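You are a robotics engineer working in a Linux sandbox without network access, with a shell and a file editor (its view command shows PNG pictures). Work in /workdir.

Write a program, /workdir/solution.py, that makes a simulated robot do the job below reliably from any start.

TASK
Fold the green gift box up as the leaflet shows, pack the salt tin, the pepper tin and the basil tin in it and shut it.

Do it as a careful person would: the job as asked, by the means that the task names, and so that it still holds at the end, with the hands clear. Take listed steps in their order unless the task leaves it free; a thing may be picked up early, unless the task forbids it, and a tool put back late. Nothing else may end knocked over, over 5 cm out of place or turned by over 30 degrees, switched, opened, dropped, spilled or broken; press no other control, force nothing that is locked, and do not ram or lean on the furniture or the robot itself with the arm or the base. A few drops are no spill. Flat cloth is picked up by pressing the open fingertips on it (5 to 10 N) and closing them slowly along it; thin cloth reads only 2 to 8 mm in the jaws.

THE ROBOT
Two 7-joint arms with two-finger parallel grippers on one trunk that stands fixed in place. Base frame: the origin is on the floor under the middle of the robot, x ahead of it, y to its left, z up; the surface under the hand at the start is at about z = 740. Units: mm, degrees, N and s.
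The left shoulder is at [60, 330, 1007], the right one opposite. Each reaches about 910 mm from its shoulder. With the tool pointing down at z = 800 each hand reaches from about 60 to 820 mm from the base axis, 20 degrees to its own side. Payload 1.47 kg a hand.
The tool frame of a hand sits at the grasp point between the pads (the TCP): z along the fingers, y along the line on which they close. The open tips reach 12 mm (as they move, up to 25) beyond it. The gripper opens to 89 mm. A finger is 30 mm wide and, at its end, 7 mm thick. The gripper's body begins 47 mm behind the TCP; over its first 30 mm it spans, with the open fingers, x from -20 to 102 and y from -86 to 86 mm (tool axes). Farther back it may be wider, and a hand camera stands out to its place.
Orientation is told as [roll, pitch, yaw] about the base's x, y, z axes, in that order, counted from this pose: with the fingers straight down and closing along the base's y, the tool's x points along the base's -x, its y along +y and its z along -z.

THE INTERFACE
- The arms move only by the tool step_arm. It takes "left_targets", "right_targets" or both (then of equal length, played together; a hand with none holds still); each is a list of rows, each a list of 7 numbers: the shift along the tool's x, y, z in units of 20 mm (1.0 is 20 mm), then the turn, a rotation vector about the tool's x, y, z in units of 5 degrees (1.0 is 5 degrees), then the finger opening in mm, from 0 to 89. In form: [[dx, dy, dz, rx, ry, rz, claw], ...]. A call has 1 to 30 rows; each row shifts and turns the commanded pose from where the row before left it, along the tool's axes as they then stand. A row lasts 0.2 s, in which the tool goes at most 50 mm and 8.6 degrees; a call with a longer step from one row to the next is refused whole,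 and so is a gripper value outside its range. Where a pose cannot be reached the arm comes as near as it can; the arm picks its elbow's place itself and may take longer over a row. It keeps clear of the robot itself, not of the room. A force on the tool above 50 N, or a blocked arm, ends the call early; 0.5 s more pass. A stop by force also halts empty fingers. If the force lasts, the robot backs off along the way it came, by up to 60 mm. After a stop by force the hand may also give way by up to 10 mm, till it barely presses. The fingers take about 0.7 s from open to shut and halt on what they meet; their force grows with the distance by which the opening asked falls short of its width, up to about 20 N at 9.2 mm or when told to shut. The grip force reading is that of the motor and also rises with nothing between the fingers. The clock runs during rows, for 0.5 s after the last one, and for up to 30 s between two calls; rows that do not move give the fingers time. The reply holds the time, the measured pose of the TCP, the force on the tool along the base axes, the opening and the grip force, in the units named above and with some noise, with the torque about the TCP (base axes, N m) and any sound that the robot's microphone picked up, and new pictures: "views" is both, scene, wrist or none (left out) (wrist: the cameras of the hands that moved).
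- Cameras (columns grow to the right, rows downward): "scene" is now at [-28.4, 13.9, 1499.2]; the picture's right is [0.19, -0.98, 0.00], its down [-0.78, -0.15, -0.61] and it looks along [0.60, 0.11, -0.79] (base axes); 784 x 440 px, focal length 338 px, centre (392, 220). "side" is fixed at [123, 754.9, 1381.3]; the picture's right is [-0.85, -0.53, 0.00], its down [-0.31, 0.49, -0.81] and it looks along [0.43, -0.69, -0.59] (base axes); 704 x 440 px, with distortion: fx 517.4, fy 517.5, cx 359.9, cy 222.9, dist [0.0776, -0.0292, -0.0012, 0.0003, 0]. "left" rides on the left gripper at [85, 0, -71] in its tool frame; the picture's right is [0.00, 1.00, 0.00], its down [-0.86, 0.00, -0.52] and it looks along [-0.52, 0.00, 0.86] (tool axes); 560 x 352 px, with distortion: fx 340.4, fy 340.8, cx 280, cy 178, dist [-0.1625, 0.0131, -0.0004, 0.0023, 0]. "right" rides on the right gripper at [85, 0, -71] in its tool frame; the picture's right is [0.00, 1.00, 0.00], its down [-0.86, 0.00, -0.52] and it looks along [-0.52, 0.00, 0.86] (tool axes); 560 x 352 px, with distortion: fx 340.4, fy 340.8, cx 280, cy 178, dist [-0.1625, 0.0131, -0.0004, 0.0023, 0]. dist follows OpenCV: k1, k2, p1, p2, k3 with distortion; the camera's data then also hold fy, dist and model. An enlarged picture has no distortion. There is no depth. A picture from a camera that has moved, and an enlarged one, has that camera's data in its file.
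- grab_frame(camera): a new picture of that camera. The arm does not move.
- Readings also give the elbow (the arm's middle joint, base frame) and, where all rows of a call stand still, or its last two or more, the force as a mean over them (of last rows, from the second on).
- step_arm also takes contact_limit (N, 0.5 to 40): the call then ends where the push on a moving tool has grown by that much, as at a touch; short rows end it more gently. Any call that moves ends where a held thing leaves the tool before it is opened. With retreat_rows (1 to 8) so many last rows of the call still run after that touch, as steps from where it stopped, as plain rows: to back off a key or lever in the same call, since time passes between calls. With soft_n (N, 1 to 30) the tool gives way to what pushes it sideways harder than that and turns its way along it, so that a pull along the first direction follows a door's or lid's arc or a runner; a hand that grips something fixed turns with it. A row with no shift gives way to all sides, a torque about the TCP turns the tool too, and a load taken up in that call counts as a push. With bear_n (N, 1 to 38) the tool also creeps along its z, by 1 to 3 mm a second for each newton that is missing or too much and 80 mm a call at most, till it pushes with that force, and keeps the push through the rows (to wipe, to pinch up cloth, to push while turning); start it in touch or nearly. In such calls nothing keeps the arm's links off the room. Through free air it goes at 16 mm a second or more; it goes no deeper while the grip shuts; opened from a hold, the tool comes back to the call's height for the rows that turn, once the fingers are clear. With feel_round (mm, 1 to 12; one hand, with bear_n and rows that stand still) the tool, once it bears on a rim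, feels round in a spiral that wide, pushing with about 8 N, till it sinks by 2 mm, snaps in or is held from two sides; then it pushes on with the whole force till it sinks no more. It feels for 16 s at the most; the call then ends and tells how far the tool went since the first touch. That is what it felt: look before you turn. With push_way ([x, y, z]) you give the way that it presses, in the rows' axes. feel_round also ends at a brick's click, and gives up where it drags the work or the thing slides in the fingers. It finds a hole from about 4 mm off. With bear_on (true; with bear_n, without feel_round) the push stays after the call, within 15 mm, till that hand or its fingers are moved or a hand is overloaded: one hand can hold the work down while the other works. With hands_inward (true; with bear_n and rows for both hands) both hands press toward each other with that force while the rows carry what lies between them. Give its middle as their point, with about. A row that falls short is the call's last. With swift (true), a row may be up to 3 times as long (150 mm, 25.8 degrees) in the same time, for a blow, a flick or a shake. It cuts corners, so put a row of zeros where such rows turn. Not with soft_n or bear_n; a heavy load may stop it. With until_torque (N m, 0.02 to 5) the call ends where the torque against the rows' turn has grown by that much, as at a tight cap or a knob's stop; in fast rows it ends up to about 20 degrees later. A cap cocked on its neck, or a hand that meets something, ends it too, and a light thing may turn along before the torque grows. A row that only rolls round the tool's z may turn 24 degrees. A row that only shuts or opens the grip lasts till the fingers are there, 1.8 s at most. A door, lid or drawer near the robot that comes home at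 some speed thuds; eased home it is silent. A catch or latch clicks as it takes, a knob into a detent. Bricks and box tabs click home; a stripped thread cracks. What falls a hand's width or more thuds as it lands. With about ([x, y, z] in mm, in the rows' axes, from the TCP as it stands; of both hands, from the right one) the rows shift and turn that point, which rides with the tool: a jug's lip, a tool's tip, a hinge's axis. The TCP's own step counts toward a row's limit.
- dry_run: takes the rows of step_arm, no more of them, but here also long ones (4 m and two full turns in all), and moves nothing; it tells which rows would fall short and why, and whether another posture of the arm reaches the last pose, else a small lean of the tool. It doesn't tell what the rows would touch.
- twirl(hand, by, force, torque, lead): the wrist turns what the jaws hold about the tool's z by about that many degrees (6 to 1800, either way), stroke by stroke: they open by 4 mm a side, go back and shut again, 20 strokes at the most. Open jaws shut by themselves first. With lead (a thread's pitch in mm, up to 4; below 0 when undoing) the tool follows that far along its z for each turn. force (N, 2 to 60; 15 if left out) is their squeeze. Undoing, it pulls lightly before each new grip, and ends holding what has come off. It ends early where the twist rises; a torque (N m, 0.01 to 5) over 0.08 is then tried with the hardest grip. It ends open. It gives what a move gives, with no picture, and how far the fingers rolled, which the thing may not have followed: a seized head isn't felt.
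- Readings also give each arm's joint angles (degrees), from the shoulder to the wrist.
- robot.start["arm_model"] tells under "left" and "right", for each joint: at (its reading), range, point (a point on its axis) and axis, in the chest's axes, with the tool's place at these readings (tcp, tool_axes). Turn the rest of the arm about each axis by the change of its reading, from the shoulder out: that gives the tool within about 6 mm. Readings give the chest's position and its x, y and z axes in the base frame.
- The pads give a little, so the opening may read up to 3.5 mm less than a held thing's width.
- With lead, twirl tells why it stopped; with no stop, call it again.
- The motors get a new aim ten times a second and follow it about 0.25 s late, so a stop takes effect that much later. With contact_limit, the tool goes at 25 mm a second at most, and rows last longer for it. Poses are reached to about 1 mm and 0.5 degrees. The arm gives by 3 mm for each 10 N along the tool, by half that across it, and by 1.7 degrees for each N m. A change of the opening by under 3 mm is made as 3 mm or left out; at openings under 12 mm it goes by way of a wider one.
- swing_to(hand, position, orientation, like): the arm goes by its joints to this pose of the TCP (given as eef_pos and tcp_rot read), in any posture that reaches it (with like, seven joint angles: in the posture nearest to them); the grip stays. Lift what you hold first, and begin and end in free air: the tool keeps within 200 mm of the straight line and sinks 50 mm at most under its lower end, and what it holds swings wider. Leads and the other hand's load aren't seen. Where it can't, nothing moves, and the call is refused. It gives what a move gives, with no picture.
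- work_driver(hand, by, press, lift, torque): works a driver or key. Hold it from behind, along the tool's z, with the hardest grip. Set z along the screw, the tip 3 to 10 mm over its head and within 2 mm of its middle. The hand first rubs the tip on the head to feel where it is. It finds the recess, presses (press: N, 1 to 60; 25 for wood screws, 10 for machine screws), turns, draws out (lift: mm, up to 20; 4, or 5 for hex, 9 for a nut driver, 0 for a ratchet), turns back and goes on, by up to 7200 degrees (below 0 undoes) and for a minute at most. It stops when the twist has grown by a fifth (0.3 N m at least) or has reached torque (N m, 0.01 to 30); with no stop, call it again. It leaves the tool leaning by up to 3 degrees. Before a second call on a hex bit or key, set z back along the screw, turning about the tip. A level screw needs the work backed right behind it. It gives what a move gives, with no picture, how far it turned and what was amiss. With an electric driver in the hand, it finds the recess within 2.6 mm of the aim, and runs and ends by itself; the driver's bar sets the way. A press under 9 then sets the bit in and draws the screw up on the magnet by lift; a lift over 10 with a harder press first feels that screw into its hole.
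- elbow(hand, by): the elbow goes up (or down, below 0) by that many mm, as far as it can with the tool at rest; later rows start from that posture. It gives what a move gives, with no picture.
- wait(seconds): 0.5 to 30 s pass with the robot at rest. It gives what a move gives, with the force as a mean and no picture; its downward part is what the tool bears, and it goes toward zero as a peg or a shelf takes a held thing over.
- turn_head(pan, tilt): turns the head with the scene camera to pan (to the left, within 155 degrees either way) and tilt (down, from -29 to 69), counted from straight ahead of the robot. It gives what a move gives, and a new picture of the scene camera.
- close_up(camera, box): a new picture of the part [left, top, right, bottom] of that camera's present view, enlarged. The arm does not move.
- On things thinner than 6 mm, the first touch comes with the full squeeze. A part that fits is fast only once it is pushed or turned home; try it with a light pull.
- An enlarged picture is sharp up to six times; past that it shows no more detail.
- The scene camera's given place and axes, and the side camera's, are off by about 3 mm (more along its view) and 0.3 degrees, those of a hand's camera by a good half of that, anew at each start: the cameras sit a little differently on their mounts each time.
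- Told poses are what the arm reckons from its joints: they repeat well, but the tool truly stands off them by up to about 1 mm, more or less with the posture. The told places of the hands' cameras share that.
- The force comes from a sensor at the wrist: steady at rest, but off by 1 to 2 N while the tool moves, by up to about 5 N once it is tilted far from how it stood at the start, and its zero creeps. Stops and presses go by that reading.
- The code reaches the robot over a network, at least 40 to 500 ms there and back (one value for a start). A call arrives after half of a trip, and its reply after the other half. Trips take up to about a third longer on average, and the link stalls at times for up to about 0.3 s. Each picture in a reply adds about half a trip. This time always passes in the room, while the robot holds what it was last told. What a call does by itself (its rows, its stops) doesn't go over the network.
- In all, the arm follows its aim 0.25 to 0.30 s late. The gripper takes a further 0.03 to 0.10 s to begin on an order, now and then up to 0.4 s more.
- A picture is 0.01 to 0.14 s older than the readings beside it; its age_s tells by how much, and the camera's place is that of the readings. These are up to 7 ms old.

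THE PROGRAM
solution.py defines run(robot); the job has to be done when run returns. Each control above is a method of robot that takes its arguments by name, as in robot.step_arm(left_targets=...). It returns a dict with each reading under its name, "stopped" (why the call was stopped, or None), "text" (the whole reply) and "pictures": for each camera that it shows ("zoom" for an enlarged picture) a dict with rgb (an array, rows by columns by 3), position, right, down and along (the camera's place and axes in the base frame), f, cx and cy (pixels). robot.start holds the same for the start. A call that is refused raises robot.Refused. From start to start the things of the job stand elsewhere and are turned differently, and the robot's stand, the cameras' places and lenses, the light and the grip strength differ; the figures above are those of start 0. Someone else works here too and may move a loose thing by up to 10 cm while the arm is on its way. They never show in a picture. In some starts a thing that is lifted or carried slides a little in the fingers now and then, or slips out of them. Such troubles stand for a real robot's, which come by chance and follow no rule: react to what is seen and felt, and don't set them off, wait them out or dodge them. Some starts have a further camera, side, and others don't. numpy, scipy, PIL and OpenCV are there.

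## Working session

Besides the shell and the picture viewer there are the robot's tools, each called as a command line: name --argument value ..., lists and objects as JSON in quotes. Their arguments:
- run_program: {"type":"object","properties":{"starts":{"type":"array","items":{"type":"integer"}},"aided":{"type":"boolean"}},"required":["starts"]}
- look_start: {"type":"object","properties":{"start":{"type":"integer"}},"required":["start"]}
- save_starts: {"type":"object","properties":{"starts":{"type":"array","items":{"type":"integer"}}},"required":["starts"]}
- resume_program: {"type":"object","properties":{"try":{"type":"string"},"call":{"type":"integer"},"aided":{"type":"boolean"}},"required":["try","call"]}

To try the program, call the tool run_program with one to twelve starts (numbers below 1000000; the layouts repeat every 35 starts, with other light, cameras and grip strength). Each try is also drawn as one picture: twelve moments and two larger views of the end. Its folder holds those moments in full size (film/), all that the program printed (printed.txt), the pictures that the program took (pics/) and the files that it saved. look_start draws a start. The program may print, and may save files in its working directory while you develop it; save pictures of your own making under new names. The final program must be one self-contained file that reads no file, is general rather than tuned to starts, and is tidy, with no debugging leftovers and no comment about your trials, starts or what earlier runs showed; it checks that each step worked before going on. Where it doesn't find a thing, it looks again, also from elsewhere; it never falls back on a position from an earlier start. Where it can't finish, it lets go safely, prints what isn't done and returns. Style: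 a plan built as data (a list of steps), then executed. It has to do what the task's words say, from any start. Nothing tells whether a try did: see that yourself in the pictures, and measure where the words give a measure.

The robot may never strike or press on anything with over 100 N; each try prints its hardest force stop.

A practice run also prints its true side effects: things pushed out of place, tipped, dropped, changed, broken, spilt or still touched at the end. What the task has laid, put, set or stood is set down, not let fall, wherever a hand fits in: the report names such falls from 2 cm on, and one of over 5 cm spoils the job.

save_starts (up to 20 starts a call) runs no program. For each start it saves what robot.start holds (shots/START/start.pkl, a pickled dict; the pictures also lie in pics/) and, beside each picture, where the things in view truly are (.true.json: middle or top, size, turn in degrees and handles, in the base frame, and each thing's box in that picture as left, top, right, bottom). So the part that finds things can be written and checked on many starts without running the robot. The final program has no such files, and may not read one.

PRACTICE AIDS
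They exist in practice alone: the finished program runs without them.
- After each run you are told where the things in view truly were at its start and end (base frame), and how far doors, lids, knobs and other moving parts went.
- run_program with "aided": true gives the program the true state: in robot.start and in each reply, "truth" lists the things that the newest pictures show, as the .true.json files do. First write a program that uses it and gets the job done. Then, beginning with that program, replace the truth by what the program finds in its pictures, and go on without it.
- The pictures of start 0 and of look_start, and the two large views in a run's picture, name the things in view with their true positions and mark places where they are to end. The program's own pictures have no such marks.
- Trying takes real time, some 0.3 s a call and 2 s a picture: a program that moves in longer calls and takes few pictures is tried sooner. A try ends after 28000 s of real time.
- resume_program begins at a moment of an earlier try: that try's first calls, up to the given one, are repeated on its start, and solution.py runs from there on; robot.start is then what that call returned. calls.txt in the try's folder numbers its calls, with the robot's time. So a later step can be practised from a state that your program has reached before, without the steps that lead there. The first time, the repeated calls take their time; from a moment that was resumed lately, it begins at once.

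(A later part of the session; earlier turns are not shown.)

run_program --starts '[226,227,228,229,230,231,233,234,238,239,240,253]'

```text
start 226: the program ran to its end; ended at 1357 s after 578 calls; force stops 0; side effects: none; picture: runs/108_start226/film.png
truly, at the start (base frame, mm): green gift box middle [617.0, -41.0, 741.0], turned -159.0 degrees; salt tin middle [560.0, 167.0, 749.0], turned 120.0 degrees; green gift box inside top [619.0, -45.0, 743.0], turned -159.0 degrees; pepper tin middle [641.0, -375.0, 749.0], turned 2.0 degrees; basil tin middle [465.0, -356.0, 749.0], turned -151.0 degrees; green gift box right front ear middle [486.0, -1.0, 741.0], turned to -0.0 degrees (shut 90.0, open 0.0); green gift box front wall middle [587.0, 38.0, 741.0], turned to 0.0 degrees (shut 90.0, open 0.0); green gift box right outer wall middle [505.0, -84.0, 741.0], turned to -0.0 degrees (shut 90.0, open 0.0); green gift box right wall top middle [473.0, -97.0, 741.0], turned to 0.0 degrees (shut 90.0, open 0.0); green gift box right inner wall middle [441.0, -109.0, 741.0], turned to 0.0 degrees (shut 90.0, open 0.0); green gift box right lid wing middle [584.0, -236.0, 741.0], turned to 0.0 degrees (shut 90.0, open 0.0); green gift box right back ear middle [546.0, -159.0, 741.0], turned to 0.0 degrees (shut 90.0, open 0.0); green gift box left front ear middle [689.0, 76.0, 741.0], turned to -0.0 degrees (shut 90.0, open 0.0); green gift box back wall middle [648.0, -122.0, 741.0], turned to -0.0 degrees (shut 90.0, open 0.0); green gift box left outer wall middle [730.0, 1.0, 741.0], turned to -0.0 degrees (shut 90.0, open 0.0); green gift box lid middle [678.0, -200.0, 741.0], turned to -0.0 degrees (shut 90.0, open 0.0)
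truly, at the end (base frame, mm): green gift box middle [482.0, -53.0, 741.0], turned -89.0 degrees; salt tin middle [488.0, -10.0, 752.0], turned 1.0 degrees; green gift box inside top [486.0, -53.0, 743.0], turned -89.0 degrees; pepper tin middle [491.0, -96.0, 752.0], turned 2.0 degrees; green gift box right wall top middle [483.0, -138.0, 805.0], turned to 90.2 degrees (shut 90.0, open 0.0); green gift box right outer wall middle [483.0, -142.0, 773.0], turned to 89.6 degrees (shut 90.0, open 0.0); green gift box right front ear middle [452.0, -139.0, 772.0], turned to 89.5 degrees (shut 90.0, open 0.0); green gift box right lid wing middle [484.0, -130.0, 779.0], turned to 90.3 degrees (shut 90.0, open 0.0); green gift box right inner wall middle [483.0, -134.0, 774.0], turned to 89.2 degrees (shut 90.0, open 0.0); green gift box right back ear middle [513.0, -138.0, 771.0], turned to 89.5 degrees (shut 90.0, open 0.0); green gift box lid middle [482.0, -53.0, 802.0], turned to 91.1 degrees (shut 90.0, open 0.0); green gift box front wall middle [427.0, -54.0, 773.0], turned to 89.2 degrees (shut 90.0, open 0.0); green gift box tuck flap middle [430.0, -54.0, 772.0], turned to 88.5 degrees (shut 90.0, open 0.0); green gift box left wall top middle [480.0, 32.0, 804.0], turned to 93.1 degrees (shut 90.0, open 0.0); green gift box back wall middle [535.0, -52.0, 773.0], turned to 91.2 degrees (shut 90.0, open 0.0); green gift box left outer wall middle [480.0, 36.0, 773.0], turned to 89.6 degrees (shut 90.0, open 0.0)
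truly, parts that move: green gift box right front ear turns from 90 (shut) to 0 (open) degrees: -0 at the start, -44.8 to 145.7 on the way, 89.5 at the end; green gift box front wall turns from 90 (shut) to 0 (open) degrees: 0 at the start, 0 to 151.1 on the way, 89.2 at the end; green gift box right outer wall turns from 90 (shut) to 0 (open) degrees: -0 at the start, -0 to 90.4 on the way, 89.6 at the end; green gift box right wall top turns from 90 (shut) to 0 (open) degrees: 0 at the start, 0 to 91.4 on the way, 90.2 at the end; green gift box right inner wall turns from 90 (shut) to 0 (open) degrees: 0 at the start, 0 to 115.5 on the way, 89.2 at the end; green gift box right lid wing turns from 90 (shut) to 0 (open) degrees: 0 at the start, -1.9 to 152.2 on the way, 90.3 at the end; green gift box right back ear turns from 90 (shut) to 0 (open) degrees: 0 at the start, -1.7 to 154 on the way, 89.5 at the end; green gift box left front ear turns from 90 (shut) to 0 (open) degrees: -0 at the start, -44.8 to 144.8 on the way, 89.5 at the end
The box is folded, packed and shut.

start 227: the program ran to its end; ended at 1208 s after 580 calls; force stops 0; side effects: none; picture: runs/108_start227/film.png
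truly, at the start (base frame, mm): green gift box middle [495.0, 134.0, 741.0], turned -106.0 degrees; salt tin middle [329.0, 372.0, 749.0], turned -136.0 degrees; green gift box inside top [499.0, 133.0, 743.0], turned -106.0 degrees; pepper tin middle [633.0, -155.0, 749.0], turned -141.0 degrees; basil tin middle [359.0, -103.0, 749.0], turned 96.0 degrees; green gift box right inner wall middle [443.0, -48.0, 741.0], turned to 0.0 degrees (shut 90.0, open 0.0); green gift box right wall top middle [452.0, -15.0, 741.0], turned to 0.0 degrees (shut 90.0, open 0.0); green gift box right outer wall middle [462.0, 19.0, 741.0], turned to -0.0 degrees (shut 90.0, open 0.0); green gift box right back ear middle [546.0, 6.0, 741.0], turned to 0.0 degrees (shut 90.0, open 0.0); green gift box right front ear middle [384.0, 53.0, 741.0], turned to -0.0 degrees (shut 90.0, open 0.0); green gift box right lid wing middle [630.0, -9.0, 741.0], turned to 0.0 degrees (shut 90.0, open 0.0); green gift box left front ear middle [445.0, 262.0, 741.0], turned to -0.0 degrees (shut 90.0, open 0.0); green gift box front wall middle [413.0, 158.0, 741.0], turned to 0.0 degrees (shut 90.0, open 0.0); green gift box left outer wall middle [529.0, 249.0, 741.0], turned to -0.0 degrees (shut 90.0, open 0.0); green gift box back wall middle [578.0, 110.0, 741.0], turned to -0.0 degrees (shut 90.0, open 0.0); green gift box left wall top middle [538.0, 283.0, 741.0], turned to 0.0 degrees (shut 90.0, open 0.0)
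truly, at the end (base frame, mm): green gift box middle [477.0, 48.0, 741.0], turned -91.0 degrees; salt tin middle [484.0, 93.0, 752.0], turned 178.0 degrees; green gift box inside top [481.0, 48.0, 743.0], turned -91.0 degrees; pepper tin middle [484.0, 5.0, 752.0], turned 0.0 degrees; basil tin middle [482.0, 49.0, 752.0], turned 179.0 degrees; green gift box left wall top middle [477.0, 134.0, 805.0], turned to 88.3 degrees (shut 90.0, open 0.0); green gift box left outer wall middle [477.0, 137.0, 773.0], turned to 89.6 degrees (shut 90.0, open 0.0); green gift box left front ear middle [447.0, 134.0, 772.0], turned to 89.5 degrees (shut 90.0, open 0.0); green gift box left lid wing middle [478.0, 126.0, 779.0], turned to 89.0 degrees (shut 90.0, open 0.0); green gift box left inner wall middle [477.0, 130.0, 774.0], turned to 91.0 degrees (shut 90.0, open 0.0); green gift box left back ear middle [507.0, 133.0, 771.0], turned to 89.5 degrees (shut 90.0, open 0.0); green gift box lid middle [477.0, 48.0, 802.0], turned to 91.2 degrees (shut 90.0, open 0.0); green gift box right wall top middle [476.0, -37.0, 805.0], turned to 90.4 degrees (shut 90.0, open 0.0); green gift box front wall middle [422.0, 49.0, 773.0], turned to 89.3 degrees (shut 90.0, open 0.0); green gift box tuck flap middle [425.0, 49.0, 772.0], turned to 88.4 degrees (shut 90.0, open 0.0); green gift box right outer wall middle [476.0, -40.0, 773.0], turned to 89.6 degrees (shut 90.0, open 0.0)
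truly, parts that move: green gift box right inner wall turns from 90 (shut) to 0 (open) degrees: 0 at the start, 0 to 116.9 on the way, 88.9 at the end; green gift box right wall top turns from 90 (shut) to 0 (open) degrees: 0 at the start, 0 to 91.6 on the way, 90.4 at the end; green gift box right outer wall turns from 90 (shut) to 0 (open) degrees: -0 at the start, -0 to 90.4 on the way, 89.6 at the end; green gift box right back ear turns from 90 (shut) to 0 (open) degrees: 0 at the start, -0.5 to 153.9 on the way, 89.5 at the end; green gift box right front ear turns from 90 (shut) to 0 (open) degrees: -0 at the start, -35.8 to 146.7 on the way, 89.5 at the end; green gift box right lid wing turns from 90 (shut) to 0 (open) degrees: 0 at the start, -3 to 150.5 on the way, 89.2 at the end; green gift box left front ear turns from 90 (shut) to 0 (open) degrees: -0 at the start, -35.8 to 143.2 on the way, 89.5 at the end; green gift box front wall turns from 90 (shut) to 0 (open) degrees: 0 at the start, 0 to 148.9 on the way, 89.3 at the end
The box is folded, packed and shut.

start 228: the program ran to its end; ended at 1135 s after 552 calls; force stops 0; side effects: none; picture: runs/108_start228/film.png
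truly, at the start (base frame, mm): green gift box middle [473.0, -99.0, 741.0], turned -79.0 degrees; salt tin middle [448.0, 224.0, 749.0], turned 63.0 degrees; green gift box inside top [477.0, -98.0, 743.0], turned -79.0 degrees; pepper tin middle [523.0, -402.0, 749.0], turned -147.0 degrees; basil tin middle [676.0, -296.0, 749.0], turned 156.0 degrees; green gift box right inner wall middle [508.0, -285.0, 741.0], turned to 0.0 degrees (shut 90.0, open 0.0); green gift box right wall top middle [502.0, -251.0, 741.0], turned to 0.0 degrees (shut 90.0, open 0.0); green gift box right outer wall middle [495.0, -217.0, 741.0], turned to -0.0 degrees (shut 90.0, open 0.0); green gift box right front ear middle [410.0, -221.0, 741.0], turned to -0.0 degrees (shut 90.0, open 0.0); green gift box right back ear middle [576.0, -190.0, 741.0], turned to 0.0 degrees (shut 90.0, open 0.0); green gift box left wall top middle [444.0, 53.0, 741.0], turned to 0.0 degrees (shut 90.0, open 0.0); green gift box left inner wall middle [438.0, 87.0, 741.0], turned to 0.0 degrees (shut 90.0, open 0.0); green gift box left front ear middle [370.0, -8.0, 741.0], turned to -0.0 degrees (shut 90.0, open 0.0); green gift box left outer wall middle [451.0, 19.0, 741.0], turned to -0.0 degrees (shut 90.0, open 0.0); green gift box left back ear middle [536.0, 23.0, 741.0], turned to 0.0 degrees (shut 90.0, open 0.0); green gift box right lid wing middle [658.0, -166.0, 741.0], turned to 0.0 degrees (shut 90.0, open 0.0)
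truly, at the end (base frame, mm): green gift box middle [483.0, -50.0, 741.0], turned -89.0 degrees; salt tin middle [488.0, -8.0, 752.0], turned -1.0 degrees; green gift box inside top [487.0, -50.0, 743.0], turned -89.0 degrees; pepper tin middle [489.0, -92.0, 752.0], turned 2.0 degrees; basil tin middle [486.0, -50.0, 752.0], turned -179.0 degrees; green gift box right wall top middle [485.0, -136.0, 804.0], turned to 90.7 degrees (shut 90.0, open 0.0); green gift box right outer wall middle [485.0, -139.0, 773.0], turned to 89.6 degrees (shut 90.0, open 0.0); green gift box right front ear middle [454.0, -136.0, 772.0], turned to 89.5 degrees (shut 90.0, open 0.0); green gift box right lid wing middle [486.0, -128.0, 779.0], turned to 89.0 degrees (shut 90.0, open 0.0); green gift box right inner wall middle [485.0, -132.0, 773.0], turned to 88.7 degrees (shut 90.0, open 0.0); green gift box right back ear middle [514.0, -135.0, 771.0], turned to 89.5 degrees (shut 90.0, open 0.0); green gift box lid middle [483.0, -50.0, 802.0], turned to 91.2 degrees (shut 90.0, open 0.0); green gift box left wall top middle [481.0, 35.0, 805.0], turned to 89.9 degrees (shut 90.0, open 0.0); green gift box front wall middle [429.0, -51.0, 773.0], turned to 89.3 degrees (shut 90.0, open 0.0); green gift box tuck flap middle [432.0, -51.0, 772.0], turned to 88.4 degrees (shut 90.0, open 0.0); green gift box left outer wall middle [481.0, 38.0, 773.0], turned to 89.6 degrees (shut 90.0, open 0.0)
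truly, parts that move: green gift box right inner wall turns from 90 (shut) to 0 (open) degrees: 0 at the start, 0 to 113.8 on the way, 88.7 at the end; green gift box right wall top turns from 90 (shut) to 0 (open) degrees: 0 at the start, 0 to 91.9 on the way, 90.7 at the end; green gift box right outer wall turns from 90 (shut) to 0 (open) degrees: -0 at the start, -0 to 90.4 on the way, 89.6 at the end; green gift box right front ear turns from 90 (shut) to 0 (open) degrees: -0 at the start, -34.7 to 148.6 on the way, 89.5 at the end; green gift box right back ear turns from 90 (shut) to 0 (open) degrees: 0 at the start, -2.8 to 151.9 on the way, 89.5 at the end; green gift box left wall top turns from 90 (shut) to 0 (open) degrees: 0 at the start, 0 to 92.9 on the way, 89.9 at the end; green gift box left inner wall turns from 90 (shut) to 0 (open) degrees: 0 at the start, 0 to 112.1 on the way, 89.4 at the end; green gift box left front ear turns from 90 (shut) to 0 (open) degrees: -0 at the start, -34.7 to 143.6 on the way, 89.5 at the end
The box is folded, packed and shut.

start 229: the program ran to its end; ended at 1112 s after 557 calls; force stops 0; side effects: none; picture: runs/108_start229/film.png
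truly, at the start (base frame, mm): green gift box middle [571.0, -133.0, 741.0], turned 7.0 degrees; salt tin middle [523.0, 265.0, 749.0], turned -35.0 degrees; green gift box inside top [570.0, -129.0, 743.0], turned 7.0 degrees; pepper tin middle [410.0, -332.0, 749.0], turned 109.0 degrees; basil tin middle [684.0, -318.0, 749.0], turned 131.0 degrees; green gift box left lid wing middle [450.0, 22.0, 741.0], turned to 0.0 degrees (shut 90.0, open 0.0); green gift box tuck flap middle [539.0, 115.0, 741.0], turned to -0.0 degrees (shut 90.0, open 0.0); green gift box lid middle [549.0, 35.0, 741.0], turned to -0.0 degrees (shut 90.0, open 0.0); green gift box left back ear middle [452.0, -64.0, 741.0], turned to 0.0 degrees (shut 90.0, open 0.0); green gift box back wall middle [560.0, -48.0, 741.0], turned to -0.0 degrees (shut 90.0, open 0.0); green gift box right lid wing middle [649.0, 48.0, 741.0], turned to 0.0 degrees (shut 90.0, open 0.0); green gift box left outer wall middle [452.0, -148.0, 741.0], turned to -0.0 degrees (shut 90.0, open 0.0); green gift box left wall top middle [417.0, -153.0, 741.0], turned to 0.0 degrees (shut 90.0, open 0.0); green gift box left front ear middle [474.0, -230.0, 741.0], turned to -0.0 degrees (shut 90.0, open 0.0); green gift box right back ear middle [668.0, -36.0, 741.0], turned to 0.0 degrees (shut 90.0, open 0.0); green gift box left inner wall middle [383.0, -157.0, 741.0], turned to 0.0 degrees (shut 90.0, open 0.0)
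truly, at the end (base frame, mm): green gift box middle [476.0, -31.0, 741.0], turned -90.0 degrees; salt tin middle [482.0, 13.0, 752.0], turned 177.0 degrees; green gift box inside top [480.0, -31.0, 743.0], turned -90.0 degrees; pepper tin middle [484.0, -72.0, 752.0], turned -178.0 degrees; basil tin middle [477.0, -31.0, 752.0], turned -179.0 degrees; green gift box right wall top middle [476.0, -116.0, 804.0], turned to 91.6 degrees (shut 90.0, open 0.0); green gift box right outer wall middle [476.0, -119.0, 773.0], turned to 89.6 degrees (shut 90.0, open 0.0); green gift box right front ear middle [445.0, -116.0, 772.0], turned to 89.5 degrees (shut 90.0, open 0.0); green gift box right lid wing middle [477.0, -108.0, 779.0], turned to 89.0 degrees (shut 90.0, open 0.0); green gift box right inner wall middle [476.0, -112.0, 773.0], turned to 87.8 degrees (shut 90.0, open 0.0); green gift box right back ear middle [505.0, -116.0, 771.0], turned to 89.5 degrees (shut 90.0, open 0.0); green gift box left wall top middle [476.0, 54.0, 804.0], turned to 93.0 degrees (shut 90.0, open 0.0); green gift box left outer wall middle [476.0, 58.0, 773.0], turned to 89.6 degrees (shut 90.0, open 0.0); green gift box left front ear middle [445.0, 54.0, 772.0], turned to 89.5 degrees (shut 90.0, open 0.0); green gift box lid middle [476.0, -31.0, 802.0], turned to 91.3 degrees (shut 90.0, open 0.0); green gift box left inner wall middle [476.0, 51.0, 773.0], turned to 86.3 degrees (shut 90.0, open 0.0)
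truly, parts that move: green gift box left lid wing turns from 90 (shut) to 0 (open) degrees: 0 at the start, 0 to 154.7 on the way, 91.8 at the end; green gift box tuck flap turns from 90 (shut) to 0 (open) degrees: -0 at the start, -0.6 to 118.6 on the way, 88.3 at the end; green gift box lid turns from 90 (shut) to 0 (open) degrees: -0 at the start, -24.1 to 91.3 on the way, 91.3 at the end; green gift box left back ear turns from 90 (shut) to 0 (open) degrees: 0 at the start, -1.1 to 152.7 on the way, 89.5 at the end; green gift box back wall turns from 90 (shut) to 0 (open) degrees: -0 at the start, -0 to 135.2 on the way, 91.2 at the end; green gift box right lid wing turns from 90 (shut) to 0 (open) degrees: 0 at the start, -1.9 to 147.2 on the way, 89 at the end; green gift box left outer wall turns from 90 (shut) to 0 (open) degrees: -0 at the start, -0 to 90.4 on the way, 89.6 at the end; green gift box left wall top turns from 90 (shut) to 0 (open) degrees: 0 at the start, 0 to 94.2 on the way, 93 at the end
The box is folded, packed and shut.

start 230: the program ran to its end; ended at 1280 s after 623 calls; force stops 0; side effects: none; picture: runs/108_start230/film.png
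truly, at the start (base frame, mm): green gift box middle [497.0, 79.0, 741.0], turned -116.0 degrees; salt tin middle [430.0, 366.0, 749.0], turned -143.0 degrees; green gift box inside top [500.0, 78.0, 743.0], turned -116.0 degrees; pepper tin middle [521.0, -264.0, 749.0], turned 69.0 degrees; basil tin middle [615.0, -200.0, 749.0], turned -142.0 degrees; green gift box right inner wall middle [414.0, -91.0, 741.0], turned to 0.0 degrees (shut 90.0, open 0.0); green gift box left front ear middle [469.0, 214.0, 741.0], turned to -0.0 degrees (shut 90.0, open 0.0); green gift box right wall top middle [429.0, -60.0, 741.0], turned to 0.0 degrees (shut 90.0, open 0.0); green gift box front wall middle [420.0, 117.0, 741.0], turned to 0.0 degrees (shut 90.0, open 0.0); green gift box right outer wall middle [444.0, -29.0, 741.0], turned to -0.0 degrees (shut 90.0, open 0.0); green gift box right back ear middle [525.0, -55.0, 741.0], turned to 0.0 degrees (shut 90.0, open 0.0); green gift box left outer wall middle [549.0, 187.0, 741.0], turned to -0.0 degrees (shut 90.0, open 0.0); green gift box left wall top middle [564.0, 219.0, 741.0], turned to 0.0 degrees (shut 90.0, open 0.0); green gift box right lid wing middle [605.0, -85.0, 741.0], turned to 0.0 degrees (shut 90.0, open 0.0); green gift box left inner wall middle [579.0, 249.0, 741.0], turned to 0.0 degrees (shut 90.0, open 0.0); green gift box right front ear middle [374.0, 18.0, 741.0], turned to -0.0 degrees (shut 90.0, open 0.0)
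truly, at the end (base frame, mm): green gift box middle [476.0, 20.0, 741.0], turned -90.0 degrees; salt tin middle [482.0, 62.0, 752.0], turned 180.0 degrees; green gift box inside top [480.0, 20.0, 743.0], turned -90.0 degrees; pepper tin middle [483.0, -22.0, 752.0], turned -179.0 degrees; basil tin middle [477.0, 19.0, 752.0], turned 0.0 degrees; green gift box left wall top middle [476.0, 105.0, 804.0], turned to 93.0 degrees (shut 90.0, open 0.0); green gift box left outer wall middle [476.0, 109.0, 773.0], turned to 89.6 degrees (shut 90.0, open 0.0); green gift box left front ear middle [445.0, 105.0, 772.0], turned to 89.5 degrees (shut 90.0, open 0.0); green gift box left lid wing middle [477.0, 97.0, 779.0], turned to 89.8 degrees (shut 90.0, open 0.0); green gift box left inner wall middle [476.0, 102.0, 773.0], turned to 86.4 degrees (shut 90.0, open 0.0); green gift box left back ear middle [506.0, 105.0, 771.0], turned to 89.5 degrees (shut 90.0, open 0.0); green gift box right wall top middle [477.0, -65.0, 804.0], turned to 91.0 degrees (shut 90.0, open 0.0); green gift box right outer wall middle [477.0, -68.0, 773.0], turned to 89.6 degrees (shut 90.0, open 0.0); green gift box right front ear middle [446.0, -65.0, 772.0], turned to 89.5 degrees (shut 90.0, open 0.0); green gift box right lid wing middle [478.0, -57.0, 779.0], turned to 89.0 degrees (shut 90.0, open 0.0); green gift box right inner wall middle [477.0, -61.0, 773.0], turned to 88.3 degrees (shut 90.0, open 0.0)
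truly, parts that move: green gift box right inner wall turns from 90 (shut) to 0 (open) degrees: 0 at the start, 0 to 117.1 on the way, 88.3 at the end; green gift box left front ear turns from 90 (shut) to 0 (open) degrees: -0 at the start, -46.1 to 146.6 on the way, 89.5 at the end; green gift box right wall top turns from 90 (shut) to 0 (open) degrees: 0 at the start, 0 to 92.2 on the way, 91 at the end; green gift box front wall turns from 90 (shut) to 0 (open) degrees: 0 at the start, 0 to 151.4 on the way, 89.2 at the end; green gift box right outer wall turns from 90 (shut) to 0 (open) degrees: -0 at the start, -0 to 90.4 on the way, 89.6 at the end; green gift box right back ear turns from 90 (shut) to 0 (open) degrees: 0 at the start, -1 to 153.2 on the way, 89.5 at the end; green gift box left outer wall turns from 90 (shut) to 0 (open) degrees: -0 at the start, -0 to 90.4 on the way, 89.6 at the end; green gift box left wall top turns from 90 (shut) to 0 (open) degrees: 0 at the start, 0 to 94.1 on the way, 93 at the end
Trouble in 'pack the salt tin': the left hand has no proper hold
Trouble in 'pack the basil tin': the right hand has no proper hold
The box is folded, packed and shut.

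start 231: the program ran to its end; ended at 1256 s after 569 calls; force stops 0; side effects: none; picture: runs/108_start231/film.png
truly, at the start (base frame, mm): green gift box middle [472.0, 36.0, 741.0], turned -112.0 degrees; salt tin middle [401.0, 325.0, 749.0], turned -78.0 degrees; green gift box inside top [476.0, 34.0, 743.0], turned -112.0 degrees; pepper tin middle [450.0, -251.0, 749.0], turned -119.0 degrees; basil tin middle [365.0, -290.0, 749.0], turned -93.0 degrees; green gift box left inner wall middle [543.0, 211.0, 741.0], turned to 0.0 degrees (shut 90.0, open 0.0); green gift box left wall top middle [531.0, 179.0, 741.0], turned to 0.0 degrees (shut 90.0, open 0.0); green gift box left front ear middle [435.0, 168.0, 741.0], turned to -0.0 degrees (shut 90.0, open 0.0); green gift box left outer wall middle [517.0, 147.0, 741.0], turned to -0.0 degrees (shut 90.0, open 0.0); green gift box left back ear middle [591.0, 105.0, 741.0], turned to 0.0 degrees (shut 90.0, open 0.0); green gift box front wall middle [393.0, 68.0, 741.0], turned to 0.0 degrees (shut 90.0, open 0.0); green gift box right inner wall middle [401.0, -140.0, 741.0], turned to 0.0 degrees (shut 90.0, open 0.0); green gift box right wall top middle [414.0, -108.0, 741.0], turned to 0.0 degrees (shut 90.0, open 0.0); green gift box right outer wall middle [427.0, -76.0, 741.0], turned to -0.0 degrees (shut 90.0, open 0.0); green gift box right back ear middle [509.0, -97.0, 741.0], turned to 0.0 degrees (shut 90.0, open 0.0); green gift box back wall middle [552.0, 3.0, 741.0], turned to -0.0 degrees (shut 90.0, open 0.0)
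truly, at the end (base frame, mm): green gift box middle [476.0, -4.0, 741.0], turned -91.0 degrees; salt tin middle [482.0, 38.0, 752.0], turned 178.0 degrees; green gift box inside top [480.0, -4.0, 743.0], turned -91.0 degrees; pepper tin middle [482.0, -49.0, 752.0], turned 0.0 degrees; basil tin middle [483.0, -4.0, 752.0], turned -1.0 degrees; green gift box right wall top middle [474.0, -89.0, 805.0], turned to 88.8 degrees (shut 90.0, open 0.0); green gift box left wall top middle [477.0, 81.0, 804.0], turned to 93.2 degrees (shut 90.0, open 0.0); green gift box right outer wall middle [474.0, -92.0, 773.0], turned to 89.6 degrees (shut 90.0, open 0.0); green gift box right front ear middle [444.0, -89.0, 772.0], turned to 89.5 degrees (shut 90.0, open 0.0); green gift box right lid wing middle [475.0, -81.0, 780.0], turned to 89.0 degrees (shut 90.0, open 0.0); green gift box right inner wall middle [474.0, -85.0, 774.0], turned to 90.6 degrees (shut 90.0, open 0.0); green gift box left outer wall middle [477.0, 85.0, 773.0], turned to 89.6 degrees (shut 90.0, open 0.0); green gift box left front ear middle [446.0, 82.0, 772.0], turned to 89.5 degrees (shut 90.0, open 0.0); green gift box right back ear middle [504.0, -89.0, 771.0], turned to 89.5 degrees (shut 90.0, open 0.0); green gift box left lid wing middle [478.0, 73.0, 780.0], turned to 89.2 degrees (shut 90.0, open 0.0); green gift box left inner wall middle [477.0, 78.0, 773.0], turned to 86.1 degrees (shut 90.0, open 0.0)
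truly, parts that move: green gift box left inner wall turns from 90 (shut) to 0 (open) degrees: 0 at the start, 0 to 110.7 on the way, 86.1 at the end; green gift box left wall top turns from 90 (shut) to 0 (open) degrees: 0 at the start, 0 to 94.3 on the way, 93.2 at the end; green gift box left front ear turns from 90 (shut) to 0 (open) degrees: -0 at the start, -37.9 to 146 on the way, 89.5 at the end; green gift box left outer wall turns from 90 (shut) to 0 (open) degrees: -0 at the start, -0 to 90.4 on the way, 89.6 at the end; green gift box left back ear turns from 90 (shut) to 0 (open) degrees: 0 at the start, -1.4 to 149.8 on the way, 89.5 at the end; green gift box front wall turns from 90 (shut) to 0 (open) degrees: 0 at the start, 0 to 149.3 on the way, 89.2 at the end; green gift box right inner wall turns from 90 (shut) to 0 (open) degrees: 0 at the start, 0 to 115.3 on the way, 90.6 at the end; green gift box right wall top turns from 90 (shut) to 0 (open) degrees: 0 at the start, 0 to 90 on the way, 88.8 at the end
The box is folded, packed and shut.

start 233: the program ran to its end; ended at 1181 s after 594 calls; force stops 0; side effects: none; picture: runs/108_start233/film.png
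truly, at the start (base frame, mm): green gift box middle [528.0, 122.0, 741.0], turned -80.0 degrees; salt tin middle [465.0, 384.0, 749.0], turned -82.0 degrees; green gift box inside top [532.0, 123.0, 743.0], turned -80.0 degrees; pepper tin middle [426.0, -200.0, 749.0], turned 65.0 degrees; basil tin middle [675.0, -173.0, 749.0], turned 37.0 degrees; green gift box right front ear middle [464.0, 0.0, 741.0], turned to -0.0 degrees (shut 90.0, open 0.0); green gift box right inner wall middle [561.0, -64.0, 741.0], turned to 0.0 degrees (shut 90.0, open 0.0); green gift box right wall top middle [555.0, -31.0, 741.0], turned to 0.0 degrees (shut 90.0, open 0.0); green gift box left inner wall middle [495.0, 308.0, 741.0], turned to 0.0 degrees (shut 90.0, open 0.0); green gift box left wall top middle [501.0, 274.0, 741.0], turned to 0.0 degrees (shut 90.0, open 0.0); green gift box right outer wall middle [549.0, 4.0, 741.0], turned to -0.0 degrees (shut 90.0, open 0.0); green gift box left front ear middle [426.0, 215.0, 741.0], turned to -0.0 degrees (shut 90.0, open 0.0); green gift box left outer wall middle [507.0, 240.0, 741.0], turned to -0.0 degrees (shut 90.0, open 0.0); green gift box left back ear middle [592.0, 244.0, 741.0], turned to 0.0 degrees (shut 90.0, open 0.0); green gift box front wall middle [444.0, 107.0, 741.0], turned to 0.0 degrees (shut 90.0, open 0.0); green gift box right back ear middle [629.0, 29.0, 741.0], turned to 0.0 degrees (shut 90.0, open 0.0)
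truly, at the end (base frame, mm): green gift box middle [473.0, 44.0, 741.0], turned -91.0 degrees; salt tin middle [481.0, 96.0, 752.0], turned 179.0 degrees; green gift box inside top [477.0, 44.0, 743.0], turned -91.0 degrees; pepper tin middle [481.0, 5.0, 752.0], turned -180.0 degrees; basil tin middle [478.0, 49.0, 752.0], turned 179.0 degrees; green gift box left wall top middle [475.0, 129.0, 804.0], turned to 93.7 degrees (shut 90.0, open 0.0); green gift box left outer wall middle [475.0, 132.0, 773.0], turned to 89.6 degrees (shut 90.0, open 0.0); green gift box left front ear middle [444.0, 129.0, 772.0], turned to 89.5 degrees (shut 90.0, open 0.0); green gift box left lid wing middle [476.0, 120.0, 779.0], turned to 91.0 degrees (shut 90.0, open 0.0); green gift box left inner wall middle [475.0, 125.0, 773.0], turned to 85.6 degrees (shut 90.0, open 0.0); green gift box left back ear middle [505.0, 128.0, 771.0], turned to 89.5 degrees (shut 90.0, open 0.0); green gift box right wall top middle [472.0, -42.0, 804.0], turned to 91.4 degrees (shut 90.0, open 0.0); green gift box lid middle [474.0, 44.0, 802.0], turned to 91.5 degrees (shut 90.0, open 0.0); green gift box right outer wall middle [471.0, -45.0, 773.0], turned to 89.6 degrees (shut 90.0, open 0.0); green gift box front wall middle [419.0, 45.0, 773.0], turned to 89.3 degrees (shut 90.0, open 0.0); green gift box tuck flap middle [422.0, 45.0, 772.0], turned to 88.1 degrees (shut 90.0, open 0.0)
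truly, parts that move: green gift box right front ear turns from 90 (shut) to 0 (open) degrees: -0 at the start, -27.9 to 144.5 on the way, 89.5 at the end; green gift box right inner wall turns from 90 (shut) to 0 (open) degrees: 0 at the start, 0 to 117.5 on the way, 87.9 at the end; green gift box right wall top turns from 90 (shut) to 0 (open) degrees: 0 at the start, 0 to 92.5 on the way, 91.4 at the end; green gift box left inner wall turns from 90 (shut) to 0 (open) degrees: 0 at the start, -0.5 to 111.6 on the way, 85.6 at the end; green gift box left wall top turns from 90 (shut) to 0 (open) degrees: 0 at the start, -0.7 to 94.9 on the way, 93.7 at the end; green gift box right outer wall turns from 90 (shut) to 0 (open) degrees: -0 at the start, -0 to 90.4 on the way, 89.6 at the end; green gift box left front ear turns from 90 (shut) to 0 (open) degrees: -0 at the start, -27.9 to 148.2 on the way, 89.5 at the end; green gift box left outer wall turns from 90 (shut) to 0 (open) degrees: -0 at the start, -2 to 90.4 on the way, 89.6 at the end
The box is folded, packed and shut.

start 234: the program ran to its end; ended at 1163 s after 587 calls; force stops 0; side effects: none; picture: runs/108_start234/film.png
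truly, at the start (base frame, mm): green gift box middle [535.0, -22.0, 741.0], turned -42.0 degrees; salt tin middle [500.0, 304.0, 749.0], turned 4.0 degrees; green gift box inside top [537.0, -19.0, 743.0], turned -42.0 degrees; pepper tin middle [402.0, -178.0, 749.0], turned -86.0 degrees; basil tin middle [585.0, -271.0, 749.0], turned -33.0 degrees; green gift box left wall top middle [419.0, 81.0, 741.0], turned to 0.0 degrees (shut 90.0, open 0.0); green gift box left outer wall middle [445.0, 58.0, 741.0], turned to -0.0 degrees (shut 90.0, open 0.0); green gift box left inner wall middle [393.0, 104.0, 741.0], turned to 0.0 degrees (shut 90.0, open 0.0); green gift box left back ear middle [509.0, 113.0, 741.0], turned to 0.0 degrees (shut 90.0, open 0.0); green gift box left front ear middle [397.0, -12.0, 741.0], turned to -0.0 degrees (shut 90.0, open 0.0); green gift box left lid wing middle [572.0, 172.0, 741.0], turned to 0.0 degrees (shut 90.0, open 0.0); green gift box back wall middle [591.0, 42.0, 741.0], turned to -0.0 degrees (shut 90.0, open 0.0); green gift box front wall middle [478.0, -85.0, 741.0], turned to 0.0 degrees (shut 90.0, open 0.0); green gift box lid middle [647.0, 105.0, 741.0], turned to -0.0 degrees (shut 90.0, open 0.0); green gift box right front ear middle [560.0, -157.0, 741.0], turned to -0.0 degrees (shut 90.0, open 0.0); green gift box tuck flap middle [700.0, 165.0, 741.0], turned to -0.0 degrees (shut 90.0, open 0.0)
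truly, at the end (base frame, mm): green gift box middle [478.0, 1.0, 741.0], turned -91.0 degrees; salt tin middle [487.0, 46.0, 752.0], turned -2.0 degrees; green gift box inside top [482.0, 1.0, 743.0], turned -91.0 degrees; pepper tin middle [485.0, -41.0, 752.0], turned 0.0 degrees; basil tin middle [481.0, 1.0, 752.0], turned -1.0 degrees; green gift box left wall top middle [480.0, 87.0, 804.0], turned to 93.0 degrees (shut 90.0, open 0.0); green gift box right wall top middle [476.0, -84.0, 805.0], turned to 89.1 degrees (shut 90.0, open 0.0); green gift box left outer wall middle [480.0, 90.0, 773.0], turned to 89.6 degrees (shut 90.0, open 0.0); green gift box left front ear middle [449.0, 87.0, 772.0], turned to 89.5 degrees (shut 90.0, open 0.0); green gift box right outer wall middle [476.0, -87.0, 773.0], turned to 89.6 degrees (shut 90.0, open 0.0); green gift box left lid wing middle [481.0, 79.0, 779.0], turned to 89.0 degrees (shut 90.0, open 0.0); green gift box right front ear middle [446.0, -83.0, 772.0], turned to 89.5 degrees (shut 90.0, open 0.0); green gift box left inner wall middle [480.0, 83.0, 773.0], turned to 86.4 degrees (shut 90.0, open 0.0); green gift box right lid wing middle [478.0, -75.0, 779.0], turned to 90.6 degrees (shut 90.0, open 0.0); green gift box right inner wall middle [476.0, -80.0, 774.0], turned to 90.2 degrees (shut 90.0, open 0.0); green gift box left back ear middle [509.0, 86.0, 771.0], turned to 89.5 degrees (shut 90.0, open 0.0)
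truly, parts that move: green gift box left wall top turns from 90 (shut) to 0 (open) degrees: 0 at the start, 0 to 94.1 on the way, 93 at the end; green gift box left outer wall turns from 90 (shut) to 0 (open) degrees: -0 at the start, -0 to 90.4 on the way, 89.6 at the end; green gift box left inner wall turns from 90 (shut) to 0 (open) degrees: 0 at the start, -0.1 to 113.2 on the way, 86.4 at the end; green gift box left back ear turns from 90 (shut) to 0 (open) degrees: 0 at the start, -1.1 to 148.7 on the way, 89.5 at the end; green gift box left front ear turns from 90 (shut) to 0 (open) degrees: -0 at the start, -31.7 to 147.9 on the way, 89.5 at the end; green gift box left lid wing turns from 90 (shut) to 0 (open) degrees: 0 at the start, 0 to 148.7 on the way, 89 at the end; green gift box back wall turns from 90 (shut) to 0 (open) degrees: -0 at the start, -0.1 to 135.2 on the way, 91.2 at the end; green gift box front wall turns from 90 (shut) to 0 (open) degrees: 0 at the start, 0 to 147.9 on the way, 89.2 at the end
The box is folded, packed and shut.

start 238: the program ran to its end; ended at 1110 s after 571 calls; force stops 0; side effects: none; picture: runs/108_start238/film.png
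truly, at the start (base frame, mm): green gift box middle [542.0, 145.0, 741.0], turned -84.0 degrees; salt tin middle [485.0, 408.0, 749.0], turned -168.0 degrees; green gift box inside top [545.0, 145.0, 743.0], turned -84.0 degrees; pepper tin middle [504.0, -149.0, 749.0], turned 47.0 degrees; basil tin middle [643.0, -219.0, 749.0], turned -74.0 degrees; green gift box left front ear middle [446.0, 243.0, 741.0], turned to -0.0 degrees (shut 90.0, open 0.0); green gift box left outer wall middle [528.0, 264.0, 741.0], turned to -0.0 degrees (shut 90.0, open 0.0); green gift box left wall top middle [524.0, 298.0, 741.0], turned to 0.0 degrees (shut 90.0, open 0.0); green gift box right inner wall middle [563.0, -43.0, 741.0], turned to 0.0 degrees (shut 90.0, open 0.0); green gift box right front ear middle [470.0, 27.0, 741.0], turned to -0.0 degrees (shut 90.0, open 0.0); green gift box left inner wall middle [520.0, 332.0, 741.0], turned to 0.0 degrees (shut 90.0, open 0.0); green gift box right wall top middle [559.0, -9.0, 741.0], turned to 0.0 degrees (shut 90.0, open 0.0); green gift box front wall middle [457.0, 135.0, 741.0], turned to 0.0 degrees (shut 90.0, open 0.0); green gift box left back ear middle [613.0, 262.0, 741.0], turned to 0.0 degrees (shut 90.0, open 0.0); green gift box right outer wall middle [555.0, 25.0, 741.0], turned to -0.0 degrees (shut 90.0, open 0.0); green gift box back wall middle [627.0, 154.0, 741.0], turned to -0.0 degrees (shut 90.0, open 0.0)
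truly, at the end (base frame, mm): green gift box middle [477.0, 52.0, 741.0], turned -92.0 degrees; salt tin middle [483.0, 93.0, 752.0], turned 176.0 degrees; green gift box inside top [481.0, 52.0, 743.0], turned -92.0 degrees; pepper tin middle [480.0, 8.0, 752.0], turned 179.0 degrees; basil tin middle [481.0, 52.0, 752.0], turned -3.0 degrees; green gift box left wall top middle [479.0, 137.0, 805.0], turned to 89.7 degrees (shut 90.0, open 0.0); green gift box left outer wall middle [480.0, 140.0, 773.0], turned to 89.6 degrees (shut 90.0, open 0.0); green gift box left front ear middle [449.0, 138.0, 772.0], turned to 89.5 degrees (shut 90.0, open 0.0); green gift box left lid wing middle [480.0, 129.0, 779.0], turned to 89.0 degrees (shut 90.0, open 0.0); green gift box left inner wall middle [479.0, 133.0, 774.0], turned to 89.7 degrees (shut 90.0, open 0.0); green gift box left back ear middle [509.0, 136.0, 771.0], turned to 89.5 degrees (shut 90.0, open 0.0); green gift box lid middle [477.0, 52.0, 802.0], turned to 91.4 degrees (shut 90.0, open 0.0); green gift box right wall top middle [474.0, -33.0, 805.0], turned to 90.0 degrees (shut 90.0, open 0.0); green gift box front wall middle [422.0, 54.0, 773.0], turned to 89.3 degrees (shut 90.0, open 0.0); green gift box tuck flap middle [426.0, 53.0, 772.0], turned to 88.2 degrees (shut 90.0, open 0.0); green gift box back wall middle [530.0, 50.0, 773.0], turned to 91.1 degrees (shut 90.0, open 0.0)
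truly, parts that move: green gift box left front ear turns from 90 (shut) to 0 (open) degrees: -0 at the start, -27.9 to 144.6 on the way, 89.5 at the end; green gift box left outer wall turns from 90 (shut) to 0 (open) degrees: -0 at the start, -0 to 90.4 on the way, 89.6 at the end; green gift box left wall top turns from 90 (shut) to 0 (open) degrees: 0 at the start, 0 to 93.1 on the way, 89.7 at the end; green gift box right inner wall turns from 90 (shut) to 0 (open) degrees: 0 at the start, 0 to 113.8 on the way, 89.3 at the end; green gift box right front ear turns from 90 (shut) to 0 (open) degrees: -0 at the start, -27.9 to 147.6 on the way, 89.5 at the end; green gift box left inner wall turns from 90 (shut) to 0 (open) degrees: 0 at the start, 0 to 110.7 on the way, 89.7 at the end; green gift box right wall top turns from 90 (shut) to 0 (open) degrees: 0 at the start, 0 to 91.3 on the way, 90 at the end; green gift box front wall turns from 90 (shut) to 0 (open) degrees: 0 at the start, 0 to 147 on the way, 89.3 at the end
The box is folded, packed and shut.

start 239: the program ran to its end; ended at 1349 s after 593 calls; force stops 0; side effects: none; picture: runs/108_start239/film.png
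truly, at the start (base frame, mm): green gift box middle [590.0, 154.0, 741.0], turned -174.0 degrees; salt tin middle [620.0, 344.0, 749.0], turned 149.0 degrees; green gift box inside top [591.0, 150.0, 743.0], turned -174.0 degrees; pepper tin middle [504.0, -220.0, 749.0], turned -146.0 degrees; basil tin middle [678.0, -232.0, 749.0], turned 122.0 degrees; green gift box right front ear middle [473.0, 226.0, 741.0], turned to -0.0 degrees (shut 90.0, open 0.0); green gift box right outer wall middle [471.0, 141.0, 741.0], turned to -0.0 degrees (shut 90.0, open 0.0); green gift box right wall top middle [436.0, 138.0, 741.0], turned to -0.0 degrees (shut 90.0, open 0.0); green gift box front wall middle [582.0, 239.0, 741.0], turned to 0.0 degrees (shut 90.0, open 0.0); green gift box right inner wall middle [402.0, 134.0, 741.0], turned to -0.0 degrees (shut 90.0, open 0.0); green gift box right back ear middle [491.0, 59.0, 741.0], turned to 0.0 degrees (shut 90.0, open 0.0); green gift box back wall middle [599.0, 69.0, 741.0], turned to -0.0 degrees (shut 90.0, open 0.0); green gift box right lid wing middle [508.0, -25.0, 741.0], turned to 0.0 degrees (shut 90.0, open 0.0); green gift box left front ear middle [690.0, 249.0, 741.0], turned to -0.0 degrees (shut 90.0, open 0.0); green gift box left outer wall middle [710.0, 166.0, 741.0], turned to -0.0 degrees (shut 90.0, open 0.0); green gift box tuck flap middle [616.0, -94.0, 741.0], turned to -0.0 degrees (shut 90.0, open 0.0)
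truly, at the end (base frame, mm): green gift box middle [478.0, 21.0, 741.0], turned -91.0 degrees; salt tin middle [486.0, 66.0, 752.0], turned -2.0 degrees; green gift box inside top [482.0, 21.0, 743.0], turned -91.0 degrees; pepper tin middle [484.0, -18.0, 752.0], turned 0.0 degrees; basil tin middle [480.0, 23.0, 752.0], turned 179.0 degrees; green gift box left wall top middle [479.0, 106.0, 805.0], turned to 88.9 degrees (shut 90.0, open 0.0); green gift box left outer wall middle [479.0, 109.0, 773.0], turned to 89.6 degrees (shut 90.0, open 0.0); green gift box left front ear middle [449.0, 106.0, 772.0], turned to 89.5 degrees (shut 90.0, open 0.0); green gift box left lid wing middle [480.0, 98.0, 779.0], turned to 89.1 degrees (shut 90.0, open 0.0); green gift box left inner wall middle [479.0, 102.0, 774.0], turned to 90.5 degrees (shut 90.0, open 0.0); green gift box left back ear middle [509.0, 105.0, 771.0], turned to 89.5 degrees (shut 90.0, open 0.0); green gift box right wall top middle [476.0, -64.0, 805.0], turned to 90.2 degrees (shut 90.0, open 0.0); green gift box right outer wall middle [476.0, -68.0, 773.0], turned to 89.6 degrees (shut 90.0, open 0.0); green gift box right front ear middle [446.0, -64.0, 772.0], turned to 89.5 degrees (shut 90.0, open 0.0); green gift box right inner wall middle [476.0, -61.0, 774.0], turned to 89.1 degrees (shut 90.0, open 0.0); green gift box right lid wing middle [478.0, -56.0, 779.0], turned to 91.3 degrees (shut 90.0, open 0.0)
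truly, parts that move: green gift box right front ear turns from 90 (shut) to 0 (open) degrees: -0 at the start, -27.9 to 146.4 on the way, 89.5 at the end; green gift box right outer wall turns from 90 (shut) to 0 (open) degrees: -0 at the start, -0 to 90.4 on the way, 89.6 at the end; green gift box right wall top turns from 90 (shut) to 0 (open) degrees: -0 at the start, -0 to 91.4 on the way, 90.2 at the end; green gift box front wall turns from 90 (shut) to 0 (open) degrees: 0 at the start, 0 to 146.9 on the way, 89.3 at the end; green gift box right inner wall turns from 90 (shut) to 0 (open) degrees: -0 at the start, -0 to 116.2 on the way, 89.1 at the end; green gift box right back ear turns from 90 (shut) to 0 (open) degrees: 0 at the start, -1.7 to 152.9 on the way, 89.5 at the end; green gift box back wall turns from 90 (shut) to 0 (open) degrees: -0 at the start, -0 to 135.7 on the way, 91 at the end; green gift box right lid wing turns from 90 (shut) to 0 (open) degrees: 0 at the start, -2.7 to 153.8 on the way, 91.3 at the end
The box is folded, packed and shut.

start 240: the program ran to its end; ended at 1117 s after 553 calls; force stops 0; side effects: none; picture: runs/108_start240/film.png
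truly, at the start (base frame, mm): green gift box middle [526.0, -65.0, 741.0], turned -45.0 degrees; salt tin middle [501.0, 263.0, 749.0], turned -4.0 degrees; green gift box inside top [529.0, -63.0, 743.0], turned -45.0 degrees; pepper tin middle [470.0, -373.0, 749.0], turned -114.0 degrees; basil tin middle [725.0, -306.0, 749.0], turned -85.0 degrees; green gift box right front ear middle [544.0, -202.0, 741.0], turned to -0.0 degrees (shut 90.0, open 0.0); green gift box front wall middle [466.0, -126.0, 741.0], turned to 0.0 degrees (shut 90.0, open 0.0); green gift box left inner wall middle [392.0, 68.0, 741.0], turned to 0.0 degrees (shut 90.0, open 0.0); green gift box left wall top middle [416.0, 44.0, 741.0], turned to 0.0 degrees (shut 90.0, open 0.0); green gift box right outer wall middle [611.0, -150.0, 741.0], turned to -0.0 degrees (shut 90.0, open 0.0); green gift box right wall top middle [636.0, -175.0, 741.0], turned to 0.0 degrees (shut 90.0, open 0.0); green gift box left outer wall middle [441.0, 19.0, 741.0], turned to -0.0 degrees (shut 90.0, open 0.0); green gift box right inner wall middle [660.0, -199.0, 741.0], turned to 0.0 degrees (shut 90.0, open 0.0); green gift box left back ear middle [508.0, 71.0, 741.0], turned to 0.0 degrees (shut 90.0, open 0.0); green gift box left front ear middle [390.0, -48.0, 741.0], turned to -0.0 degrees (shut 90.0, open 0.0); green gift box left lid wing middle [575.0, 125.0, 741.0], turned to 0.0 degrees (shut 90.0, open 0.0)
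truly, at the end (base frame, mm): green gift box middle [477.0, -24.0, 741.0], turned -90.0 degrees; salt tin middle [484.0, 17.0, 752.0], turned 0.0 degrees; green gift box inside top [481.0, -24.0, 743.0], turned -90.0 degrees; pepper tin middle [484.0, -67.0, 752.0], turned 0.0 degrees; basil tin middle [483.0, -24.0, 752.0], turned 1.0 degrees; green gift box right wall top middle [477.0, -110.0, 805.0], turned to 89.9 degrees (shut 90.0, open 0.0); green gift box right outer wall middle [477.0, -113.0, 773.0], turned to 89.6 degrees (shut 90.0, open 0.0); green gift box right front ear middle [447.0, -109.0, 772.0], turned to 89.5 degrees (shut 90.0, open 0.0); green gift box right lid wing middle [479.0, -102.0, 779.0], turned to 89.0 degrees (shut 90.0, open 0.0); green gift box right inner wall middle [477.0, -106.0, 774.0], turned to 89.4 degrees (shut 90.0, open 0.0); green gift box right back ear middle [507.0, -110.0, 771.0], turned to 89.5 degrees (shut 90.0, open 0.0); green gift box left wall top middle [478.0, 61.0, 804.0], turned to 92.1 degrees (shut 90.0, open 0.0); green gift box left outer wall middle [478.0, 64.0, 773.0], turned to 89.6 degrees (shut 90.0, open 0.0); green gift box left front ear middle [447.0, 61.0, 772.0], turned to 89.5 degrees (shut 90.0, open 0.0); green gift box left lid wing middle [479.0, 53.0, 779.0], turned to 89.1 degrees (shut 90.0, open 0.0); green gift box left inner wall middle [478.0, 57.0, 773.0], turned to 87.3 degrees (shut 90.0, open 0.0)
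truly, parts that move: green gift box right front ear turns from 90 (shut) to 0 (open) degrees: -0 at the start, -43.6 to 145.9 on the way, 89.5 at the end; green gift box front wall turns from 90 (shut) to 0 (open) degrees: 0 at the start, 0 to 150.7 on the way, 89.3 at the end; green gift box left inner wall turns from 90 (shut) to 0 (open) degrees: 0 at the start, 0 to 112.5 on the way, 87.3 at the end; green gift box left wall top turns from 90 (shut) to 0 (open) degrees: 0 at the start, 0 to 93.2 on the way, 92.1 at the end; green gift box right outer wall turns from 90 (shut) to 0 (open) degrees: -0 at the start, -0 to 90.4 on the way, 89.6 at the end; green gift box right wall top turns from 90 (shut) to 0 (open) degrees: 0 at the start, 0 to 91.4 on the way, 89.9 at the end; green gift box left outer wall turns from 90 (shut) to 0 (open) degrees: -0 at the start, -0 to 90.4 on the way, 89.6 at the end; green gift box right inner wall turns from 90 (shut) to 0 (open) degrees: 0 at the start, 0 to 118.3 on the way, 89.4 at the end
The box is folded, packed and shut.

start 253: the program ran to its end; ended at 1226 s after 571 calls; force stops 0; side effects: none; picture: runs/108_start253/film.png
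truly, at the start (base frame, mm): green gift box middle [535.0, -75.0, 741.0], turned -46.0 degrees; salt tin middle [524.0, 284.0, 749.0], turned 92.0 degrees; green gift box inside top [538.0, -73.0, 743.0], turned -46.0 degrees; pepper tin middle [538.0, -284.0, 749.0], turned 19.0 degrees; basil tin middle [726.0, -303.0, 749.0], turned 56.0 degrees; green gift box left inner wall middle [404.0, 62.0, 741.0], turned to 0.0 degrees (shut 90.0, open 0.0); green gift box left wall top middle [428.0, 37.0, 741.0], turned to 0.0 degrees (shut 90.0, open 0.0); green gift box left back ear middle [521.0, 61.0, 741.0], turned to 0.0 degrees (shut 90.0, open 0.0); green gift box left outer wall middle [452.0, 12.0, 741.0], turned to -0.0 degrees (shut 90.0, open 0.0); green gift box left lid wing middle [589.0, 114.0, 741.0], turned to 0.0 degrees (shut 90.0, open 0.0); green gift box left front ear middle [399.0, -55.0, 741.0], turned to -0.0 degrees (shut 90.0, open 0.0); green gift box back wall middle [597.0, -16.0, 741.0], turned to -0.0 degrees (shut 90.0, open 0.0); green gift box lid middle [658.0, 42.0, 741.0], turned to -0.0 degrees (shut 90.0, open 0.0); green gift box front wall middle [473.0, -134.0, 741.0], turned to 0.0 degrees (shut 90.0, open 0.0); green gift box right front ear middle [549.0, -212.0, 741.0], turned to -0.0 degrees (shut 90.0, open 0.0); green gift box tuck flap middle [716.0, 97.0, 741.0], turned to -0.0 degrees (shut 90.0, open 0.0)
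truly, at the end (base frame, mm): green gift box middle [477.0, 4.0, 741.0], turned -90.0 degrees; salt tin middle [484.0, 46.0, 752.0], turned -1.0 degrees; green gift box inside top [481.0, 4.0, 743.0], turned -90.0 degrees; pepper tin middle [485.0, -38.0, 752.0], turned 1.0 degrees; basil tin middle [486.0, 4.0, 752.0], turned 180.0 degrees; green gift box left wall top middle [477.0, 89.0, 805.0], turned to 88.3 degrees (shut 90.0, open 0.0); green gift box right wall top middle [477.0, -81.0, 804.0], turned to 90.4 degrees (shut 90.0, open 0.0); green gift box left outer wall middle [477.0, 93.0, 773.0], turned to 89.6 degrees (shut 90.0, open 0.0); green gift box left front ear middle [446.0, 89.0, 772.0], turned to 89.5 degrees (shut 90.0, open 0.0); green gift box left lid wing middle [478.0, 82.0, 779.0], turned to 89.1 degrees (shut 90.0, open 0.0); green gift box left inner wall middle [477.0, 86.0, 774.0], turned to 91.1 degrees (shut 90.0, open 0.0); green gift box right outer wall middle [477.0, -84.0, 773.0], turned to 89.6 degrees (shut 90.0, open 0.0); green gift box right front ear middle [447.0, -81.0, 772.0], turned to 89.5 degrees (shut 90.0, open 0.0); green gift box left back ear middle [507.0, 89.0, 771.0], turned to 89.5 degrees (shut 90.0, open 0.0); green gift box right lid wing middle [478.0, -73.0, 779.0], turned to 90.5 degrees (shut 90.0, open 0.0); green gift box right inner wall middle [477.0, -77.0, 773.0], turned to 88.9 degrees (shut 90.0, open 0.0)
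truly, parts that move: green gift box left inner wall turns from 90 (shut) to 0 (open) degrees: 0 at the start, 0 to 112.5 on the way, 91.1 at the end; green gift box left wall top turns from 90 (shut) to 0 (open) degrees: 0 at the start, 0 to 91.7 on the way, 88.3 at the end; green gift box left back ear turns from 90 (shut) to 0 (open) degrees: 0 at the start, -0.4 to 148.4 on the way, 89.5 at the end; green gift box left outer wall turns from 90 (shut) to 0 (open) degrees: -0 at the start, -0 to 90.4 on the way, 89.6 at the end; green gift box left lid wing turns from 90 (shut) to 0 (open) degrees: 0 at the start, 0 to 148.9 on the way, 89.1 at the end; green gift box left front ear turns from 90 (shut) to 0 (open) degrees: -0 at the start, -39.8 to 145 on the way, 89.5 at the end; green gift box back wall turns from 90 (shut) to 0 (open) degrees: -0 at the start, -0 to 134.4 on the way, 91.1 at the end; green gift box lid turns from 90 (shut) to 0 (open) degrees: -0 at the start, -21.7 to 91.4 on the way, 91.4 at the end
The box is folded, packed and shut.
```

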